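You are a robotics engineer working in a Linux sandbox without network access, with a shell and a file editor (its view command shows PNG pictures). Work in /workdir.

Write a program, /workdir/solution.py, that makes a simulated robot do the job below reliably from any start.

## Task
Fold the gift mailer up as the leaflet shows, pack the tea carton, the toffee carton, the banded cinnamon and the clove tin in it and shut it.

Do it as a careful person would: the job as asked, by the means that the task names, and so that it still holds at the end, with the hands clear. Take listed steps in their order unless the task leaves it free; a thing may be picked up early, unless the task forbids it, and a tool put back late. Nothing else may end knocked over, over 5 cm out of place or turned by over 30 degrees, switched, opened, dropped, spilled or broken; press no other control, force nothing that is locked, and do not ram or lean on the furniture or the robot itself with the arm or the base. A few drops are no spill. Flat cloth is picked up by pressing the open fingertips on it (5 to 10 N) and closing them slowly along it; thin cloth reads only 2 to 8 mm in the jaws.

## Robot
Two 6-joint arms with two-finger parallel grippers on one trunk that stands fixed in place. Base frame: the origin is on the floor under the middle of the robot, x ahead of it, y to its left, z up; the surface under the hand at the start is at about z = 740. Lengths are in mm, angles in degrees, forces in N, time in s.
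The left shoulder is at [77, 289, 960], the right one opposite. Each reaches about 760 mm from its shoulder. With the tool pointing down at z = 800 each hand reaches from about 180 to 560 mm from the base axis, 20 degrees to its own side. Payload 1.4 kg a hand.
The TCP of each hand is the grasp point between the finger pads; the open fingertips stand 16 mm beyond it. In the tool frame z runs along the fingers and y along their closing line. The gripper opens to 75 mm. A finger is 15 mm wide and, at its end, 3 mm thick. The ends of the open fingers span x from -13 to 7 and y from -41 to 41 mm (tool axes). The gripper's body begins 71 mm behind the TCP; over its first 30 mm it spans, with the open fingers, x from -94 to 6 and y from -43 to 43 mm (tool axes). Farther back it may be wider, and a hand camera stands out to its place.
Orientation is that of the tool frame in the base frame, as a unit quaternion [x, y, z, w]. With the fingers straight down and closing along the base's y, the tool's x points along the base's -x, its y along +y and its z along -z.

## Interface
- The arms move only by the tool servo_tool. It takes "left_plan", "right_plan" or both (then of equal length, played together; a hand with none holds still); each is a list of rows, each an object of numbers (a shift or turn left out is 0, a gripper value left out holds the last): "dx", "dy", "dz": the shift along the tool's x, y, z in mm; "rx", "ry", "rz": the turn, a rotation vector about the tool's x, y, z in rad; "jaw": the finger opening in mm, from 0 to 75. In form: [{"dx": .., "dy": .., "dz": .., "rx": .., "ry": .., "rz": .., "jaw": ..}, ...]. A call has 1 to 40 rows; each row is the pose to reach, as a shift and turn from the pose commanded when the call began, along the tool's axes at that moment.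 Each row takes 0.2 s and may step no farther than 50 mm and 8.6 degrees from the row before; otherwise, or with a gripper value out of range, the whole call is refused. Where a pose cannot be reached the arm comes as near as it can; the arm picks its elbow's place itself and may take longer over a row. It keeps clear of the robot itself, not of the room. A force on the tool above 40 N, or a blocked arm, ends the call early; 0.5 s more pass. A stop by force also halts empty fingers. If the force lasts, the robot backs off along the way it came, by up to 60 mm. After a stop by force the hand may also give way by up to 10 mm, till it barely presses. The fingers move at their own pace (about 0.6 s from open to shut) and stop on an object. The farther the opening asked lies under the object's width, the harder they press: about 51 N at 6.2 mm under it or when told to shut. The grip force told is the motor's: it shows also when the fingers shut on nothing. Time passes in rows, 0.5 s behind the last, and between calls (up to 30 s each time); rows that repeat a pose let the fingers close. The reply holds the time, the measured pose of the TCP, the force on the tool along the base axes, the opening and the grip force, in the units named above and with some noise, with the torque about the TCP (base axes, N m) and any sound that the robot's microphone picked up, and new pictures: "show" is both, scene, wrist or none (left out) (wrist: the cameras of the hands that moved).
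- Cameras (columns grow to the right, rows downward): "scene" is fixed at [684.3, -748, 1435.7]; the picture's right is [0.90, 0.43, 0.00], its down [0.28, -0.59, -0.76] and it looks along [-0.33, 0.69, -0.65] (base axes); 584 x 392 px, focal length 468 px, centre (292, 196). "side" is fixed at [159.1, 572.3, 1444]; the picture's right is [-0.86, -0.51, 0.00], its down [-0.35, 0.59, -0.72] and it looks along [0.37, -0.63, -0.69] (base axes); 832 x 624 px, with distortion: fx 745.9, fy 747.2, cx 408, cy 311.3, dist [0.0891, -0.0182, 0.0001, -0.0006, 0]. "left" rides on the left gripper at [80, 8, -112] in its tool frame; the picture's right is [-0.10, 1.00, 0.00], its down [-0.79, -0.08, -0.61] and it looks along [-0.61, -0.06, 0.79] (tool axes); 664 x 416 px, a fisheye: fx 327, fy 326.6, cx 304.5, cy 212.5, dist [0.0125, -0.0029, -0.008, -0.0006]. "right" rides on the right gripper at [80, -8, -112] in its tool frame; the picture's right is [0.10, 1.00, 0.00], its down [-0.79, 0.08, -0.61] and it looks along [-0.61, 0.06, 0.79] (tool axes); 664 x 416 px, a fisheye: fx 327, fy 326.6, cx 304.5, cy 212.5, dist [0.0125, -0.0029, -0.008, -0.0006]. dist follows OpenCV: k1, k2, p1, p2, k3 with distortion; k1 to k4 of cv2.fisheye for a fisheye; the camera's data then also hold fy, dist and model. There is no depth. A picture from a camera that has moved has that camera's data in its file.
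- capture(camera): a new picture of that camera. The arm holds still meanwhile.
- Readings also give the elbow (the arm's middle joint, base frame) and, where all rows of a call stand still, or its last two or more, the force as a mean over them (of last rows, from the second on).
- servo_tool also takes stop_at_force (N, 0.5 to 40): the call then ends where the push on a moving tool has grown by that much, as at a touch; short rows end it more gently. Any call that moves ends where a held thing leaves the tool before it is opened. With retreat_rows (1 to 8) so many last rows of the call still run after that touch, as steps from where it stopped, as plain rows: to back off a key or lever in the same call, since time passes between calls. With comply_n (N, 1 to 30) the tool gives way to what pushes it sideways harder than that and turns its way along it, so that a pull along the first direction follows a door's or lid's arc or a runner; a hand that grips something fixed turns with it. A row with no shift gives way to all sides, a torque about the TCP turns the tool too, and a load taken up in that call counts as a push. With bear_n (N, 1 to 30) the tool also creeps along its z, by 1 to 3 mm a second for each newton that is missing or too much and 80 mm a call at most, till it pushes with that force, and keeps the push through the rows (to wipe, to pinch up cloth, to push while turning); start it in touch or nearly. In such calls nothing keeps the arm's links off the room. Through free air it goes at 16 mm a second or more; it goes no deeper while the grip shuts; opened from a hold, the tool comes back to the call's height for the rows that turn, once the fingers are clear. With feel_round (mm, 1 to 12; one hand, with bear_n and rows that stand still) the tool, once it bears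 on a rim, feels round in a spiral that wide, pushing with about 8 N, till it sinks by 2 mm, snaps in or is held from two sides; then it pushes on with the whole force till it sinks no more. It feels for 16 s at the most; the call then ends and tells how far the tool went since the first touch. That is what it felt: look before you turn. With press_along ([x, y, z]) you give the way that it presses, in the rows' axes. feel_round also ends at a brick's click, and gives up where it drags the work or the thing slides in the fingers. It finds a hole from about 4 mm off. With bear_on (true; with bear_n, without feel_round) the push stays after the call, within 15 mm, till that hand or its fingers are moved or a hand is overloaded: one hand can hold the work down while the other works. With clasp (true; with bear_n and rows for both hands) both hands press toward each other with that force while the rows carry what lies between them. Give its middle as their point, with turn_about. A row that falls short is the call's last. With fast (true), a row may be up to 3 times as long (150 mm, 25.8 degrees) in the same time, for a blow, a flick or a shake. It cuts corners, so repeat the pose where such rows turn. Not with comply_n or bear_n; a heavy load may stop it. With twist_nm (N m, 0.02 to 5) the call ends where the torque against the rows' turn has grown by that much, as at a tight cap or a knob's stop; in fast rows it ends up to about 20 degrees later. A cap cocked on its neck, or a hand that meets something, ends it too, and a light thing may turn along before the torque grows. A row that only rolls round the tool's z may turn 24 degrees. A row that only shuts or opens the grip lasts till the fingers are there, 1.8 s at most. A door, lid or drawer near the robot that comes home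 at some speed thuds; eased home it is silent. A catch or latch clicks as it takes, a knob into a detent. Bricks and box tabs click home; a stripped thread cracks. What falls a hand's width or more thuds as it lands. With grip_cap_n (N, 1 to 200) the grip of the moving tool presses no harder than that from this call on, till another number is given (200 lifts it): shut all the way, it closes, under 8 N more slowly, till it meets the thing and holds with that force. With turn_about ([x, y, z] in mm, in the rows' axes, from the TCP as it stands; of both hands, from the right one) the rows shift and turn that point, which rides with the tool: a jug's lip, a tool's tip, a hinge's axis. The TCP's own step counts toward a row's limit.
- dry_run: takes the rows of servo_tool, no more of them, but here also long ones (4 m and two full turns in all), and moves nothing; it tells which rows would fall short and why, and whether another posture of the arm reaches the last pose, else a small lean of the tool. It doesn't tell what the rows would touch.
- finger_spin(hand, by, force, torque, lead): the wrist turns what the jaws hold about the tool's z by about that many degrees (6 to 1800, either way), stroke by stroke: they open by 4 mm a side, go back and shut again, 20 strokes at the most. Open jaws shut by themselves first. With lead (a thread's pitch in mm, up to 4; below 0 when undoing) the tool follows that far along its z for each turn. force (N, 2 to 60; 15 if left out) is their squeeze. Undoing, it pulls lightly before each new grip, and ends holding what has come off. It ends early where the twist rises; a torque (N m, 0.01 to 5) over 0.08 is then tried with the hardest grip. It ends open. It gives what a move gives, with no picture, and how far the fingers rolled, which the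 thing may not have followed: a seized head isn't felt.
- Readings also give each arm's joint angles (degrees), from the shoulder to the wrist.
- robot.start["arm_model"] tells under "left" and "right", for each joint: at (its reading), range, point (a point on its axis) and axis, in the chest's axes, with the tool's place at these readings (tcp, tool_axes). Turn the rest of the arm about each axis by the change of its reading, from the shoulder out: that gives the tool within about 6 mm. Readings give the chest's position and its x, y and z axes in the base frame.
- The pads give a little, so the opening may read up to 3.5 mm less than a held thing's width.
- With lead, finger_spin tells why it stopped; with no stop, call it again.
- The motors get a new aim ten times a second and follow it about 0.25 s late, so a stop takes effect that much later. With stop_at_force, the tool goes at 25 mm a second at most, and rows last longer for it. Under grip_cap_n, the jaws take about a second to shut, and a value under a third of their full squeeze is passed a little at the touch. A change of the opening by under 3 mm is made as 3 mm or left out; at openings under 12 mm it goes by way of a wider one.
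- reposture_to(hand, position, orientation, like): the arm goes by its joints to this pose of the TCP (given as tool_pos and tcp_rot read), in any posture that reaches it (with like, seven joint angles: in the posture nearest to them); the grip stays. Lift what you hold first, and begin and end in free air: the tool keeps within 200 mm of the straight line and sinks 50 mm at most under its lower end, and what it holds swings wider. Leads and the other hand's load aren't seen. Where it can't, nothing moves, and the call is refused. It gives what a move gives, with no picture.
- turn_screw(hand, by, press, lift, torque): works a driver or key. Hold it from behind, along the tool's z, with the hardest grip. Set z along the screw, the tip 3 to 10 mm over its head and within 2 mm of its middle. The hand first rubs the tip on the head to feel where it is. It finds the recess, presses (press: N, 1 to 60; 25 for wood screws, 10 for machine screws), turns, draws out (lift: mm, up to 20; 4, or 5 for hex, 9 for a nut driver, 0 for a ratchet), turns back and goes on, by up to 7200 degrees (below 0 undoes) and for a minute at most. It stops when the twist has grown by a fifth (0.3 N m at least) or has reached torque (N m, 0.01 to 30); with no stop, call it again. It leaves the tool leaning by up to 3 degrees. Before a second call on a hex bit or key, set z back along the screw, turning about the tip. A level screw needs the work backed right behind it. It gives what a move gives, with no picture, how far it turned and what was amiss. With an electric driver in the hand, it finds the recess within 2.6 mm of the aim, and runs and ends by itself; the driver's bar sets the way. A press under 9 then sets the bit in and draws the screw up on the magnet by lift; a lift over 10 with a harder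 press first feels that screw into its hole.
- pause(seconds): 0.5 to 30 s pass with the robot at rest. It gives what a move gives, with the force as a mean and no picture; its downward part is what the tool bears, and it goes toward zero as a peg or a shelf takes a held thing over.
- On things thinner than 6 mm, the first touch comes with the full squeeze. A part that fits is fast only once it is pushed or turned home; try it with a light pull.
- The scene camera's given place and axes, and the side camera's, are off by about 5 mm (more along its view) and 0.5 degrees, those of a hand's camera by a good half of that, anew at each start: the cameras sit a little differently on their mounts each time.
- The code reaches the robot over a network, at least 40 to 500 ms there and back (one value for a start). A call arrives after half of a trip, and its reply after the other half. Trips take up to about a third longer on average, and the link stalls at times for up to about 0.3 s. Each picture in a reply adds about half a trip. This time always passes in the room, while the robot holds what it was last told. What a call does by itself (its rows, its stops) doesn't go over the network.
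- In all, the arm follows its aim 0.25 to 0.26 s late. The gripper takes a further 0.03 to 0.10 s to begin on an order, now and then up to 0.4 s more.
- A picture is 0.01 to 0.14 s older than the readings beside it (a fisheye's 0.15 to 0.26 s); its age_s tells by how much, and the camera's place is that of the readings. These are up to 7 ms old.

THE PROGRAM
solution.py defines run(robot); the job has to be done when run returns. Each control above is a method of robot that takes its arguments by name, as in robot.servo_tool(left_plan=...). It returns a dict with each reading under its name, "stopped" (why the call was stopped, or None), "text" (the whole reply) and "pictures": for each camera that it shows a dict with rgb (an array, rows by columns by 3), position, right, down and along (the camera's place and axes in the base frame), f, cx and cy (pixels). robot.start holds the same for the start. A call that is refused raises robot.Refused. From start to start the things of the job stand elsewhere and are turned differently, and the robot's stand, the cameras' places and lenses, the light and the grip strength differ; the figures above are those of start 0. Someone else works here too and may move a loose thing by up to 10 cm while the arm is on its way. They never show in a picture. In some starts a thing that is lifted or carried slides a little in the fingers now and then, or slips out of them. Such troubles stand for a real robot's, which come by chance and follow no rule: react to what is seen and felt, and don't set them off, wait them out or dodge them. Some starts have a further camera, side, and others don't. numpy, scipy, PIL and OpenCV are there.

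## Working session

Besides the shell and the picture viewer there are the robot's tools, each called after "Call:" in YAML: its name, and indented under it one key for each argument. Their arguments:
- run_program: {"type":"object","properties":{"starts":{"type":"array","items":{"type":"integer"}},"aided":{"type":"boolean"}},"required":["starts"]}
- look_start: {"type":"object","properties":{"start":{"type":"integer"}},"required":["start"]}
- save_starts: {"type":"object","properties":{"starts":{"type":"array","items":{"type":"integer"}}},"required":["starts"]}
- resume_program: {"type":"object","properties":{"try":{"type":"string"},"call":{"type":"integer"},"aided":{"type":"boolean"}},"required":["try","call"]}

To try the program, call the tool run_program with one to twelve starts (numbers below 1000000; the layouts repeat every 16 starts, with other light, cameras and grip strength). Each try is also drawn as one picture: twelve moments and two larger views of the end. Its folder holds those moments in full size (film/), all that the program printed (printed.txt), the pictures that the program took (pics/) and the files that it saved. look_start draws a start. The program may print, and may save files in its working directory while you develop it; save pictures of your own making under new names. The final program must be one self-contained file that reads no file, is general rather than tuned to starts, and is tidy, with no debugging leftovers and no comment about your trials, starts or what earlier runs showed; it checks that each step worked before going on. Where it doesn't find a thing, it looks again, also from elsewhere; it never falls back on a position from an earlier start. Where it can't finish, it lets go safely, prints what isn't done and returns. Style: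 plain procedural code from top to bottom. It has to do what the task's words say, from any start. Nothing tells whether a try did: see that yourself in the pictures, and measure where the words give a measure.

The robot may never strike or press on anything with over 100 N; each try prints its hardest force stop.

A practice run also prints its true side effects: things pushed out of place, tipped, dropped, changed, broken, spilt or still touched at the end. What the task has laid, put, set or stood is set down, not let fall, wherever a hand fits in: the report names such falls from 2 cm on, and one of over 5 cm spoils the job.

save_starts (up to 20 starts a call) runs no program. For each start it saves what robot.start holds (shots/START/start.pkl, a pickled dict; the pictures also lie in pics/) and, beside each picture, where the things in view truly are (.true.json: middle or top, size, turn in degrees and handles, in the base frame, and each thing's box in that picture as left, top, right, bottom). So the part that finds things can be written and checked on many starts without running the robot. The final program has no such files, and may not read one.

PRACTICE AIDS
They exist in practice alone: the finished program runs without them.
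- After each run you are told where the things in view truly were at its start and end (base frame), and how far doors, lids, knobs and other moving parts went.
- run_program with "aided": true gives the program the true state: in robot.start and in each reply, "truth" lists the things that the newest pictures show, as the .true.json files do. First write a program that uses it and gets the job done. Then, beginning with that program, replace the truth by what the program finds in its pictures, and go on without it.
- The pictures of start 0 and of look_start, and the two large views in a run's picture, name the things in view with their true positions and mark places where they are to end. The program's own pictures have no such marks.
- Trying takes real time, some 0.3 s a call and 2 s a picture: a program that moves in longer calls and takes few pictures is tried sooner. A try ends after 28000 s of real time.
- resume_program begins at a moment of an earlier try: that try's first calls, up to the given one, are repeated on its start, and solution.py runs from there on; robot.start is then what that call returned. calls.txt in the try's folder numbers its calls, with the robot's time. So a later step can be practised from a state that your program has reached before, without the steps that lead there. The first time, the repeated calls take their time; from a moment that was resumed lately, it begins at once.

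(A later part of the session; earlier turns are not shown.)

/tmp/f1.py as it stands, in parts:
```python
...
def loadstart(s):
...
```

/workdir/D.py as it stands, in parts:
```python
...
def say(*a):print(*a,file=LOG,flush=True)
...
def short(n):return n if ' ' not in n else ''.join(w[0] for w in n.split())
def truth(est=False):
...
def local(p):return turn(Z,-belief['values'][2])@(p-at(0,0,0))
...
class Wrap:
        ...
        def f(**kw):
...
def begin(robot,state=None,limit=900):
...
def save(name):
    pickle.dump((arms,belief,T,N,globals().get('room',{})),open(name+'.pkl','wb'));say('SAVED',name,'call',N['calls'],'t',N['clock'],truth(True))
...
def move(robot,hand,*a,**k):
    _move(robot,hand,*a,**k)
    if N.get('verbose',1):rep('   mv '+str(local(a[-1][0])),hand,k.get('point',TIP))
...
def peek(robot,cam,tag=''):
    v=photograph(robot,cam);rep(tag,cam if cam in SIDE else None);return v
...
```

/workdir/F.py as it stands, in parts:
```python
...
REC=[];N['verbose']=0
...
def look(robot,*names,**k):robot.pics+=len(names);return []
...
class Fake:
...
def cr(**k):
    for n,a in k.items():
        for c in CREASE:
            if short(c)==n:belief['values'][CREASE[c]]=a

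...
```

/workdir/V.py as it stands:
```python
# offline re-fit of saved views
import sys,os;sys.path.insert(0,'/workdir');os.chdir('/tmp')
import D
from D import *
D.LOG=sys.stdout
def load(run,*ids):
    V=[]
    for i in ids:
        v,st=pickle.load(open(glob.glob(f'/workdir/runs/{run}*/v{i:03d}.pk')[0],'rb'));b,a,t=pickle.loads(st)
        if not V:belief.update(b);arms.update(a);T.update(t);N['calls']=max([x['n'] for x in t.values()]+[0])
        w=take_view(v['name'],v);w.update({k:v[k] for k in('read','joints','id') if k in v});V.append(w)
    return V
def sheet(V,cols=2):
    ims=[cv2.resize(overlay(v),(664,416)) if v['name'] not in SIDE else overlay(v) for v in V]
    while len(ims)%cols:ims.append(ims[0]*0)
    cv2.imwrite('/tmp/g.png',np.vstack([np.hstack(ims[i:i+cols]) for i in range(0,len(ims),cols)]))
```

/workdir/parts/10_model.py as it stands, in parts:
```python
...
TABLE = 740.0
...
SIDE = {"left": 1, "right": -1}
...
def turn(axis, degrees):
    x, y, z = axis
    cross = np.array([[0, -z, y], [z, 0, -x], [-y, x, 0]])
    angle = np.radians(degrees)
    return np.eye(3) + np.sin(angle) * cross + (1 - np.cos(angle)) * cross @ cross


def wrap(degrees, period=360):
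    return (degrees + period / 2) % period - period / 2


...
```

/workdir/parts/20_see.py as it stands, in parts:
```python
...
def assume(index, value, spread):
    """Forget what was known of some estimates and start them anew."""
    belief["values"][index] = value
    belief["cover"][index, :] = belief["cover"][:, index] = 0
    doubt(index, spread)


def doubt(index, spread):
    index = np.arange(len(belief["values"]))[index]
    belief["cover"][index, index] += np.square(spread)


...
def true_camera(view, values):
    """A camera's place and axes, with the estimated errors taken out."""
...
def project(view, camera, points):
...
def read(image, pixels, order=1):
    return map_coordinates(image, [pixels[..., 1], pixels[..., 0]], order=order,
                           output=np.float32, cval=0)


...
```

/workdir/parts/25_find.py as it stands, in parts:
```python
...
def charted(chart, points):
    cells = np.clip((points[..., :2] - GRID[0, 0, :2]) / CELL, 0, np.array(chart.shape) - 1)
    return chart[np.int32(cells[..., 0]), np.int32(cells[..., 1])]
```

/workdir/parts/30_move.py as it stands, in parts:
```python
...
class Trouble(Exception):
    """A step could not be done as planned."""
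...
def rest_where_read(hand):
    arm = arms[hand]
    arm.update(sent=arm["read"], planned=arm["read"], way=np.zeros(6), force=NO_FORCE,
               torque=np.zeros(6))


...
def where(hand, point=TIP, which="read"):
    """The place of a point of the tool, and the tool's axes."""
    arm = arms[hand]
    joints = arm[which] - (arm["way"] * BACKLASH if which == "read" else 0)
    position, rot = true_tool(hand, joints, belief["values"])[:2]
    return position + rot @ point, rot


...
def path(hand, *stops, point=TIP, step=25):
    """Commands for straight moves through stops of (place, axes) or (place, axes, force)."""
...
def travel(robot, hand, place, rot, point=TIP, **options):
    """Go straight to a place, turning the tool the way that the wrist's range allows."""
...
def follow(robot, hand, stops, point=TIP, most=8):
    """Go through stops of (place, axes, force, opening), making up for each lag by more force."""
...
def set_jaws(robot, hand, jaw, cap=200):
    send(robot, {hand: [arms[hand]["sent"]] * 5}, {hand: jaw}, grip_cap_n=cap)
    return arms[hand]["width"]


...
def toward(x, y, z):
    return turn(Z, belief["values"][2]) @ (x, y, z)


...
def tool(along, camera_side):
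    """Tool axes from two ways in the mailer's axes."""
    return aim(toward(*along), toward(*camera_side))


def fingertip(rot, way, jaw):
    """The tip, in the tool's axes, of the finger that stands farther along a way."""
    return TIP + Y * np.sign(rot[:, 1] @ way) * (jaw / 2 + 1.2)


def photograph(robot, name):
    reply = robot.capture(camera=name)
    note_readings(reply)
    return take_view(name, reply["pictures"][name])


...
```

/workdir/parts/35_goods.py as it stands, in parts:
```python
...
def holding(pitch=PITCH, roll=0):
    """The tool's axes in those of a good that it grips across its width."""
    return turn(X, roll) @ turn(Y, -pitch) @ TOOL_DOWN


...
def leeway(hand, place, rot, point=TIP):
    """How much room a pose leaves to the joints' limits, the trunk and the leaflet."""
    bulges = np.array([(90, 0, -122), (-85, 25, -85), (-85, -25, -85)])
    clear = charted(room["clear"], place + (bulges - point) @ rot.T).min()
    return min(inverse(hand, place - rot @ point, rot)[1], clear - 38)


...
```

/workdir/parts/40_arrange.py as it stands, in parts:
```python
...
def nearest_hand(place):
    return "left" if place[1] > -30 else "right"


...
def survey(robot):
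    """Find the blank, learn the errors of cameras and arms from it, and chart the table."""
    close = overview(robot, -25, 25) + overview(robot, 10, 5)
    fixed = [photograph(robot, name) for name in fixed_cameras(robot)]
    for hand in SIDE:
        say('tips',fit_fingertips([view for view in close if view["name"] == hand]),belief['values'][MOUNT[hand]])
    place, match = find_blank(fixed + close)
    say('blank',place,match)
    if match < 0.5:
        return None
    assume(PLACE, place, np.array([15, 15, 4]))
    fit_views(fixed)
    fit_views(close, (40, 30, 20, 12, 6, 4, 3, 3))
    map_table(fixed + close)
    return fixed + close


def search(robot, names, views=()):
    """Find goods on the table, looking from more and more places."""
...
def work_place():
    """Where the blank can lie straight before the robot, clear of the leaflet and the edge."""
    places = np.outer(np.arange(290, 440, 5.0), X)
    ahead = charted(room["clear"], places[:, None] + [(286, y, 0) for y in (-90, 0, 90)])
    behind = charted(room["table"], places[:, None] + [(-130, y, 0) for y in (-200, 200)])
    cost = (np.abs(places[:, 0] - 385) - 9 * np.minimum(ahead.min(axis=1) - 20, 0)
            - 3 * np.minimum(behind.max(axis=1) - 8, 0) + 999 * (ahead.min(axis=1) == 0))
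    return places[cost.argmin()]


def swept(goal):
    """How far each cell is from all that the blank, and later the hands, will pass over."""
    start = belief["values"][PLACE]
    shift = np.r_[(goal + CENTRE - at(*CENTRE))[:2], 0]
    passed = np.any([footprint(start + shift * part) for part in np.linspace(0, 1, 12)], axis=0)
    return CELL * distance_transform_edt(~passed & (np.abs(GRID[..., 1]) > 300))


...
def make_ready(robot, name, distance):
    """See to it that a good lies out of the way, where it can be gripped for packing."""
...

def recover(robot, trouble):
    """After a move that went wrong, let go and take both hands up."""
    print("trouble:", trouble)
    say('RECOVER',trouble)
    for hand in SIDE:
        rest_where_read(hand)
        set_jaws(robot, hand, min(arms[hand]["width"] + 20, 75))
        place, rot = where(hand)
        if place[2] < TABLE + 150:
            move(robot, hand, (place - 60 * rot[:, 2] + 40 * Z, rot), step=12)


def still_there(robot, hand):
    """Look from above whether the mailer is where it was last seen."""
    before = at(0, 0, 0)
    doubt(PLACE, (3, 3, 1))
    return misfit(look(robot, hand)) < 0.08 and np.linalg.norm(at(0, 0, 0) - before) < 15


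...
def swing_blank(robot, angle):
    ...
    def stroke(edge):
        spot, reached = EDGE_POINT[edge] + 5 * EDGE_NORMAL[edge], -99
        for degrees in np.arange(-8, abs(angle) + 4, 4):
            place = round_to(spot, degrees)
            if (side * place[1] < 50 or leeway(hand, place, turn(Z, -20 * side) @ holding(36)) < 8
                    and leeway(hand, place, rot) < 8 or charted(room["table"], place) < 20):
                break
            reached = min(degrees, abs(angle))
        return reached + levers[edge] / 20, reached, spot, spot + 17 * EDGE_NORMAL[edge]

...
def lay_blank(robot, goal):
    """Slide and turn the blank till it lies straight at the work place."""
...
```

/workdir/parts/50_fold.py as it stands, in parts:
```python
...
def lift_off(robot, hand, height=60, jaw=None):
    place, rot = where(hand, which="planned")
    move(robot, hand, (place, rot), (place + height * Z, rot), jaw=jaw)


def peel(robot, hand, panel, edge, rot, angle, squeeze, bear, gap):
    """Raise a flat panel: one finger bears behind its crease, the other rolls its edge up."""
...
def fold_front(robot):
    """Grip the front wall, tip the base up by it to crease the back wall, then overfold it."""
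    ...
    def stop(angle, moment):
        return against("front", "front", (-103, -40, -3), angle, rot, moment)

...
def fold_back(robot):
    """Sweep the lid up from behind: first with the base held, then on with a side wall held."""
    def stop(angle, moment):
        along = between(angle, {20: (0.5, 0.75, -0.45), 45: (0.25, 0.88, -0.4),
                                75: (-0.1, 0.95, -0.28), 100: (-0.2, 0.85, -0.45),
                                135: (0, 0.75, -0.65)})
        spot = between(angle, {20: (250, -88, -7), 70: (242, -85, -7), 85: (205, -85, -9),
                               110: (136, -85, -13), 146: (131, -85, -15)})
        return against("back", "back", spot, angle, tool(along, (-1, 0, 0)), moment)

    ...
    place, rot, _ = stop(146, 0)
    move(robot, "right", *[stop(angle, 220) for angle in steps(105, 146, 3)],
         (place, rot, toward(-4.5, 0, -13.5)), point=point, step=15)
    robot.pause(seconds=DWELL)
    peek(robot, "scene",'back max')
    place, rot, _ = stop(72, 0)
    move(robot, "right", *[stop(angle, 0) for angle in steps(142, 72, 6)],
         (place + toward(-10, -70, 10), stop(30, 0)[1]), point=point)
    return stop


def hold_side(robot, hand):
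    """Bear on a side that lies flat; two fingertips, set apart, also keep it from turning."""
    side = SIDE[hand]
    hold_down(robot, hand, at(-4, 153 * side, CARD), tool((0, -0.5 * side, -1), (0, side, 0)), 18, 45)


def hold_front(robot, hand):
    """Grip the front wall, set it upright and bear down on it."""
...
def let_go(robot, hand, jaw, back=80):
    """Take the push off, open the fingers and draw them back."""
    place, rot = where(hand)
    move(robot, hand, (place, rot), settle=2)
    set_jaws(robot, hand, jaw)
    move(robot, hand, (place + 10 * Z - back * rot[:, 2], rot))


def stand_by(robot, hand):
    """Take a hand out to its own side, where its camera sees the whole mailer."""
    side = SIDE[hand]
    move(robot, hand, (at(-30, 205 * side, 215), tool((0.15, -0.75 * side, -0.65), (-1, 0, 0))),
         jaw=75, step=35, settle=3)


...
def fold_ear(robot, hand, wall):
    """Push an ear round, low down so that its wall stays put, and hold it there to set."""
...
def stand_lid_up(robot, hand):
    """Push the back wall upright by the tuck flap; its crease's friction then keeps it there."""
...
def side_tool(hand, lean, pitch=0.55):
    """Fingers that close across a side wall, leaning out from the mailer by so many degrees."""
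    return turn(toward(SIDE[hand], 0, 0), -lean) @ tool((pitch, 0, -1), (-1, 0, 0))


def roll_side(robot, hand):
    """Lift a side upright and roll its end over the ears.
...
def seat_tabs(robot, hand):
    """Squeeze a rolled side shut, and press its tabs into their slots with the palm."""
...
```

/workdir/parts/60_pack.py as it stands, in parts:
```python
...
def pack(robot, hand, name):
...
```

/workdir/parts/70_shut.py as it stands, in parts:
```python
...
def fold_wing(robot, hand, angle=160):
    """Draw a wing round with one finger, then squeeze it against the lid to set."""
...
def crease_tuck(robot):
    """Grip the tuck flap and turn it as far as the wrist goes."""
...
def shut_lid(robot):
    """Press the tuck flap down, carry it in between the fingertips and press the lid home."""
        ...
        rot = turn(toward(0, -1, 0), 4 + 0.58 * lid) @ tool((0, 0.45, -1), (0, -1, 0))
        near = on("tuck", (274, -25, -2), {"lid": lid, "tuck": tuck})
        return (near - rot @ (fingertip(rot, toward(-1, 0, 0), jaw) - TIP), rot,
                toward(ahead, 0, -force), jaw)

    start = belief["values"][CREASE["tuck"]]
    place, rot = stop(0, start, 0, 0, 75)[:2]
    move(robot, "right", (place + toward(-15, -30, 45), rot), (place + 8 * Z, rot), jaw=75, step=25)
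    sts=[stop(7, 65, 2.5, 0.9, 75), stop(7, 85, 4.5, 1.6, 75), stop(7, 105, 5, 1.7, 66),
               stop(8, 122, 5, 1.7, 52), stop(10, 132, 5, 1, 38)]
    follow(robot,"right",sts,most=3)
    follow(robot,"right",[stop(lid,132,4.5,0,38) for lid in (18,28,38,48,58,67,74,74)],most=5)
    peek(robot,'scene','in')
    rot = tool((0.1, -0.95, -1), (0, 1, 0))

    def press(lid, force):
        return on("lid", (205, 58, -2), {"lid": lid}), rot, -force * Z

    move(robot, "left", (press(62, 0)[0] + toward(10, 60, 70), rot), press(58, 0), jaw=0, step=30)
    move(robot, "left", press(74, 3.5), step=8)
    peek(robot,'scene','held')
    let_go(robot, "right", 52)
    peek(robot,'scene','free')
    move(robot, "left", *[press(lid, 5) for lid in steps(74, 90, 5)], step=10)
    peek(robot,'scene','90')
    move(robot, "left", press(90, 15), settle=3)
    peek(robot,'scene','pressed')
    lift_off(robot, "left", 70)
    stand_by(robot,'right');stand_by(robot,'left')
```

```bash
cd /workdir; cat > parts/80_steps.py <<'EOF'


# --------------------------------------------------------------- the steps

def angle(crease):
    return belief["values"][CREASE[crease]]


def expect(spread, **creases):
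    for crease, degrees in creases.items():
        assume(CREASE[crease.replace("_", " ")], degrees, spread)


def inspect(robot, *cameras):
    doubt(PLACE, (4, 4, 2))
    return look(robot, *cameras)


def raise_edges(robot):
    for hand in SIDE:
        stand_by(robot, hand)
    inspect(robot, "left", "right")
    for hand, side in SIDE.items():
        peel(robot, hand, f"{hand} inner", (0, 233.7 * side, 0), side_tool(hand, 0, 0.2), 52, 7, 20, 5)
        stand_by(robot, hand)
        assume(CREASE[f"{hand} inner"], 20, 4)
        doubt(CREASE[f"{hand} top"], 2)
        inspect(robot, hand)
    peel(robot, "right", "front", (-119.2, -45, 0), tool((0, 0.45, -1), (0, -1, 0)), 44, 10, 25, 5)
    assume(CREASE["front"], 17, 6)
    doubt(PLACE, (7, 7, 2))
    inspect(robot, "right")


def raise_front(robot):
    fold_front(robot)
    assume(CREASE["front"], 87, 5)
    assume(CREASE["back"], 22, 10)
    for hand in SIDE:
        assume(CREASE[f"{hand} front ear"], -18, 4)
    inspect(robot, "right", "scene")


def raise_back(robot):
    fold_back(robot)
    stand_by(robot, "right")
    lift_off(robot, "left")
    stand_by(robot, "left")
    assume(CREASE["back"], 88, 5)
    assume(CREASE["left inner"], 14, 5)
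    for hand in SIDE:
        assume(CREASE[f"{hand} back ear"], -14, 4)
    inspect(robot, "left", "right")


def turn_ears_in(robot):
    for hand in SIDE:
        hold_side(robot, OTHER[hand])
        inspect(robot, hand)
        for wall in ("back", "front"):
            fold_ear(robot, hand, wall)
            assume(CREASE[f"{hand} {wall} ear"], 90, 6)
            doubt(CREASE[wall], 7)
        stand_by(robot, hand)
        lift_off(robot, OTHER[hand])
        stand_by(robot, OTHER[hand])
        inspect(robot, "left", "right")


def roll_sides(robot):
    for hand in ("right", "left"):
        hold_front(robot, OTHER[hand])
        assume(CREASE["front"], 90, 2)
        if hand == "right":
            stand_lid_up(robot, hand)
            stand_by(robot, hand)
            assume(CREASE["back"], 87, 5)
        inspect(robot, hand)
        roll_side(robot, hand)
        if not seat_tabs(robot, hand):
            raise Trouble(f"the {hand} tabs did not click")
        lift_off(robot, hand, 60)
        stand_by(robot, hand)
        for crease in ("outer", "top", "inner", "front ear", "back ear"):
            assume(CREASE[f"{hand} {crease}"], 90, 0.5)
        assume(CREASE["front"], 90, 1)
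        assume(CREASE["back"], 89, 1.5)
        let_go(robot, OTHER[hand], 45)
        stand_by(robot, OTHER[hand])
        inspect(robot, "left", "right")
        save(hand + 'side')


def pack_goods(robot):
    for name in PACKING:
        hand = nearest_hand(room[name])
        if not pack(robot, hand, name):
            raise Trouble(f"the {name} was not packed")
        stand_by(robot, hand)
        peek(robot,'scene',name);goods()


def turn_flaps_in(robot):
    inspect(robot, "left", "right")
    for hand in SIDE:
        hold_front(robot, OTHER[hand])
        inspect(robot, hand)
        fold_wing(robot, hand)
        stand_by(robot, hand)
        if hand == "left":
            let_go(robot, "right", 45)
            stand_by(robot, "right")
        assume(CREASE[f"{hand} wing"], 70, 30)
        doubt([CREASE["back"], CREASE["lid"]], 3)
        inspect(robot, hand, "scene")
    crease_tuck(robot)
    stand_by(robot, "right")
    let_go(robot, "left", 45)
    stand_by(robot, "left")
    assume(CREASE["tuck"], 40, 20)
    doubt([CREASE["back"], CREASE["lid"]], (3, 5))
    inspect(robot, "left", "right")


def shut(robot):
    shut_lid(robot)
    assume(CREASE["lid"], 90, 5)
    assume(CREASE["tuck"], 90, 1)
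    inspect(robot, "left", "right", "scene")


def clear_table(robot):
    views = survey(robot)
    search(robot, list(GOODS), views)
    room["goal"] = work_place()
    say('goal',room['goal'])
    distance = swept(room["goal"])
    for name in sorted(GOODS, key=lambda name: room[name][0]):
        make_ready(robot, name, distance)


def straighten(robot):
    lay_blank(robot, room["goal"])


STEPS = [clear_table, straighten, raise_edges, raise_front, raise_back, turn_ears_in, roll_sides,
         pack_goods, turn_flaps_in, shut]
EOF
python - <<'EOF'
import re
p='/workdir/parts/70_shut.py';s=open(p).read()
a=s.index("    sts=[stop(7");b=s.index("    peek(robot,'scene','in')")
s=s[:a]+'''    follow(robot, "right", [stop(7, 65, 2.5, 0.9, 75), stop(7, 85, 4.5, 1.6, 75),
                            stop(7, 105, 5, 1.7, 66), stop(8, 122, 5, 1.7, 52),
                            stop(10, 132, 5, 1, 38)], most=3)
    follow(robot, "right", [stop(lid, 132, 4.5, 0, 38) for lid in (18, 28, 38, 48, 58, 66, 72, 72)],
           most=5)
'''+s[b:]
s=s.replace('''    let_go(robot, "right", 52)
''','''    place, rot = where("right")
    point = fingertip(rot, toward(-1, 0, 0), 56)
    move(robot, "right", (place, rot), settle=2)
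    move(robot, "right", (at(-52, -25, 73), rot), point=point, jaw=56, step=6, settle=3)
    peek(robot,'scene','open')
    lift_off(robot, "right", 90)
    rot = tool((0.1, -0.95, -1), (0, 1, 0))
''')
s=s.replace("    stand_by(robot,'right');stand_by(robot,'left')","    for hand in SIDE:\n        stand_by(robot, hand)")
open(p,'w').write(s)
p='/workdir/parts/50_fold.py';s=open(p).read()
s=s.replace("    return stop\n","")
open(p,'w').write(s)
p='/workdir/D.py';s=open(p).read()
s+='''
def goods():say('   goods',{n[:3]:(local(np.array(T[n]['centre'])).round().astype(int).tolist(),round(wrap(T[n]['yaw']-belief['values'][2],180)),T[n]['tilt']) for n in GOODS if n in T})
def play(robot,state=None,first=None,last=None,limit=2400,verbose=0):
    robot=begin(robot,state,limit);N['verbose']=verbose
    names=[s.__name__ for s in STEPS]
    try:
        for s in STEPS[names.index(first) if first else 0:names.index(last)+1 if last else None]:
            s(robot);save(s.__name__)
        say('DONE')
    except Trouble as e:
        say('TROUBLE',e);photograph(robot,'scene');say(truth(True))
'''
open(p,'w').write(s)
EOF
grep -n "^def angle\|angle(" parts/*.py | head; cat > /tmp/t10.py <<'EOF'
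import sys;sys.path.insert(0,'/workdir')
from F import *
D.save=lambda n:None;D.goods=lambda:None
D.sounds=type('S',(),dict(clear=lambda s:0,__contains__=lambda s,x:True))()
for fn in 'peel fold_front fold_back hold_side hold_front fold_ear stand_lid_up roll_side seat_tabs fold_wing crease_tuck shut_lid stand_by let_go'.split():
    def mk(fn,f=getattr(D,fn)):
        def g(r,*a,**k):
            try:o=f(r,*a,**k)
            except Trouble as e:print('   TROUBLE',fn,e);o=1
            tag=fn+' '+' '.join(x for x in a if isinstance(x,str))
            for h in SIDE:
                R=[x for x in REC if x[0]==h]
                if not R:continue
                room=min(R,key=lambda x:x[1]);pl=min(x[3][-1][0] for x in R);ap=min(x[4] for x in R);s=''
                if room[1]<4:s+=f' room {room[1]:.0f}J{room[2]}'
                if pl<38:s+=f' plate {pl:.0f}'
                if ap<15:s+=f' apart {ap:.0f}'
                if fn in('stand_by','hold_side','let_go','hold_front') or len(sys.argv)>2:
                    for k in range(len(R[0][3])-1):
                        i=min(range(len(R)),key=lambda i:R[i][3][k][0]);d,p,n=R[i][3][k]
                        if d<4:s+=f' | {short(n)} {p} {d:.0f}@{i}/{len(R)}'
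                if s:print('  ',tag,h[0],s)
            REC.clear();return o
        return g
    setattr(D,fn,mk(fn))
for x in eval(sys.argv[1]):
    print('x0',x);r=Fake(x,0,0)
    for s in D.STEPS[2:]:
        if s.__name__=='pack_goods':continue
        if s.__name__=='shut':cr(lw=93,rw=93)
        s(r)
    print('rows',r.rows,'calls',r.calls,'pics',r.pics)
EOF
timeout 550 python /tmp/t10.py "[385]"
```

```text
parts/80_steps.py:5:def angle(crease):
x0 385
   fold_front  r  plate 34
   stand_by left l  | li finger -1@0/30
   stand_by right r  | rw finger 3@11/30
   stand_by left l  | lw finger 3@11/30
   hold_front left l  | front finger -1@24/36
   let_go left l  | front finger -1@0/15
   hold_front right r  | front finger -1@30/36
   stand_by left l  | lid finger 1@0/15 | tuck finger 2@3/15 | lw finger 1@0/15
   let_go right r  | front finger -1@0/15
   hold_front right r  | front finger -1@32/36
   let_go right r  | front finger -1@0/15
   hold_front left l  | front finger -1@33/36
   let_go right r  | tuck finger -1@30/81
   let_go left l  | front finger -1@0/15
   stand_by left l  | tuck finger 2@45/64 | lw finger 0@45/64
   stand_by left r  | front finger 2@46/56 | lid finger -0@30/56 | tuck finger -1@32/56
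rows 2135 calls 202 pics 39
```

```bash
cd /workdir; sed -i 's/^def angle(crease)/def folded(crease)/; s/        lift_off(robot, hand, 60)/        let_go(robot, hand, 25, 55)/' parts/80_steps.py; (timeout 550 python /tmp/t10.py "[305,410]" > /tmp/a.txt &  timeout 550 python /tmp/t10.py "[345,365]" > /tmp/b.txt; wait); cat /tmp/a.txt /tmp/b.txt | grep -v "front finger" | cut -c1-150
```

```text
x0 305
   peel left left inner l  plate 12
   peel right right inner r  plate 12
   peel right front r  plate 12
   fold_front  r  plate -30
   fold_back  r  plate 33
   stand_by left l  | li finger -1@0/30
   TROUBLE fold_ear the left hand cannot reach [326. 103. 765.]
   fold_ear left back l  plate 19
   TROUBLE fold_ear the left hand cannot reach [302. 110. 788.]
   stand_by left l  plate 20
   stand_by right r  | rw finger 3@11/30
   TROUBLE fold_ear the right hand cannot reach [ 326. -103.  765.]
   fold_ear right back r  plate 19
   TROUBLE fold_ear the right hand cannot reach [ 302. -110.  788.]
   stand_by right r  plate 20
   stand_by left l  | lw finger 3@11/30
   roll_side right r  plate 6
   seat_tabs right r  plate 27
   let_go right r  plate -0
   stand_by right r  plate 9
   roll_side left l  plate 6
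   seat_tabs left l  plate 27
   let_go left l  plate -0 | lid finger 2@0/9 | lw finger 1@0/9
   stand_by left l  plate 9
   let_go right r  plate 33 | tuck finger -1@30/81
   stand_by left l  | tuck finger 2@45/64 | lw finger 0@45/64
rows 1995 calls 198 pics 39
x0 410
   stand_by left l  | li finger -1@0/30
   stand_by right r  | rw finger 3@11/30
   stand_by left l  | lw finger 3@11/30
   let_go left l  | lid finger 1@0/9 | lw finger 1@0/9
   let_go right r  room 3J4 | tuck finger -1@30/81
   stand_by left l  | tuck finger 2@45/64 | lw finger 0@45/64
rows 2151 calls 206 pics 39
x0 345
   peel right front r  plate 35
   fold_front  r  plate 3
   stand_by left l  | li finger -1@0/30
   TROUBLE fold_ear the left hand cannot reach [257. 158. 797.]
   stand_by right r  | rw finger 3@11/30
   TROUBLE fold_ear the right hand cannot reach [ 257. -158.  797.]
   stand_by left l  | lw finger 3@11/30
   let_go right r  plate 37
   let_go left l  plate 37 | lid finger 2@0/9 | lw finger 1@0/9
   let_go right r  | tuck finger -1@30/81
   stand_by left l  | tuck finger 2@45/64 | lw finger 0@45/64
rows 2013 calls 200 pics 39
x0 365
   fold_front  r  plate 19
   stand_by left l  | li finger -1@0/30
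   stand_by right r  | rw finger 3@11/30
   stand_by left l  | lw finger 3@11/30
   let_go left l  | lid finger 2@0/9 | lw finger 1@0/9
   let_go right r  | tuck finger -1@30/81
   stand_by left l  | tuck finger 2@45/64 | lw finger 0@45/64
rows 2151 calls 206 pics 39
```

```bash
cd /workdir; cat > /tmp/t11.py <<'EOF'
import sys;sys.path.insert(0,'/tmp')
from f1 import *
ims=[]
for s in range(16):
    V,TT=loadstart(s)
    L=[(n,t['centre'],t['size'],t.get('yaw')) for n,t in TT.items() if n not in GOODS and not n.startswith('gift')]
    print(s,L)
    if s in(8,9,13,7,2,5):
        v=V['scene'];cam=true_camera(v,belief['values'])
        g=np.stack(np.meshgrid(np.arange(900,50,-2.),np.arange(600,-600,-2.),[TABLE],indexing='ij'),-1)[:,:,0]
        px=project(v,cam,g).astype(np.float32);im=cv2.remap(v['rgb'][...,::-1].copy(),px[...,0],px[...,1],1)
        for x in range(100,900,100):cv2.line(im,(0,(900-x)//2),(600,(900-x)//2),(255,255,255),1) if x in(400,700) else 0
        cv2.line(im,(300,0),(300,425),(255,255,255),1);cv2.putText(im,str(s),(5,20),0,.7,(0,255,255),2);ims.append(im)
cv2.imwrite('/tmp/g.png',np.vstack([np.hstack(ims[:3]),np.hstack(ims[3:])]))
EOF
python /tmp/t11.py
```

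```text
0 []
1 []
2 []
3 []
4 []
5 []
6 []
7 []
8 []
9 []
10 []
11 []
12 []
13 []
14 []
15 []
```

View /tmp/g.png

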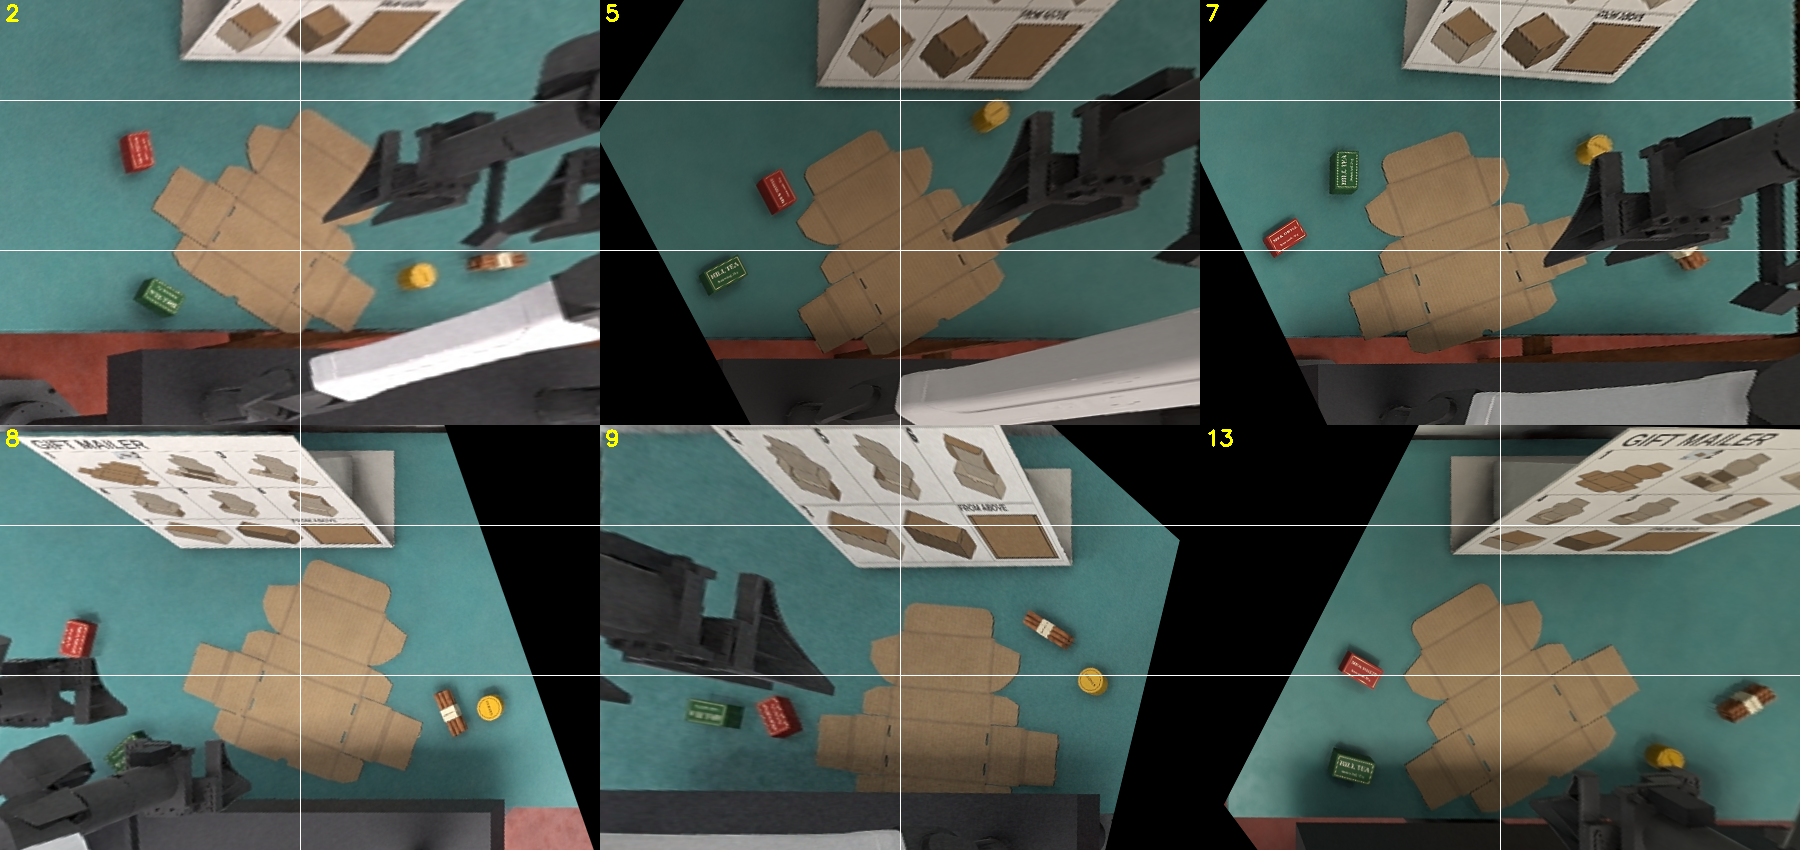

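```bash
cd /workdir; python - <<'EOF'
p='/workdir/parts/40_arrange.py';s=open(p).read()
s=s.replace('''            if (side * place[1] < 50 or leeway(hand, place, turn(Z, -20 * side) @ holding(36)) < 8
                    and leeway(hand, place, rot) < 8 or charted(room["table"], place) < 20):
                break''','''            joints = max(leeway(hand, place, turn(Z, -20 * side) @ holding(pitch)) for pitch in (20, 36))
            if side * place[1] < 50 or place[0] < 335 or joints < 8 or charted(room["table"], place) < 20:
                break''')
s=s.replace("np.abs(places[:, 0] - 385)","np.abs(places[:, 0] - 392)")
a=s.index("def recover");b=s.index("def still_there")
s=s[:a]+'''def recover(robot, trouble):
    """After a move that went wrong, let go and take both hands up and out."""
    print("trouble:", trouble)
    say('RECOVER',trouble)
    for hand in SIDE:
        rest_where_read(hand)
    for hand, side in SIDE.items():
        place, rot = where(hand)
        with suppress(Trouble):
            set_jaws(robot, hand, min(arms[hand]["width"] + 20, 75))
        with suppress(Trouble):
            if place[2] < TABLE + 150:
                move(robot, hand, (place - 60 * rot[:, 2] * (rot[0, 2] < 0, 1, 1) + 40 * Z, rot), step=12)
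        with suppress(Trouble):
            travel(robot, hand, np.array([350, 260 * side, TABLE + 240]), holding(10))


'''+s[b:]
open(p,'w').write(s)
p='/workdir/parts/10_model.py';s=open(p).read()
s=s.replace("import re\n","import re\nfrom contextlib import suppress\n")
open(p,'w').write(s)
EOF
cat > solution.py <<'EOF'
import sys; sys.path.insert(0,'/workdir')
from D import *
def run(robot):
    play(robot)
EOF
python -c "import D"
```

```text
(no output)
```

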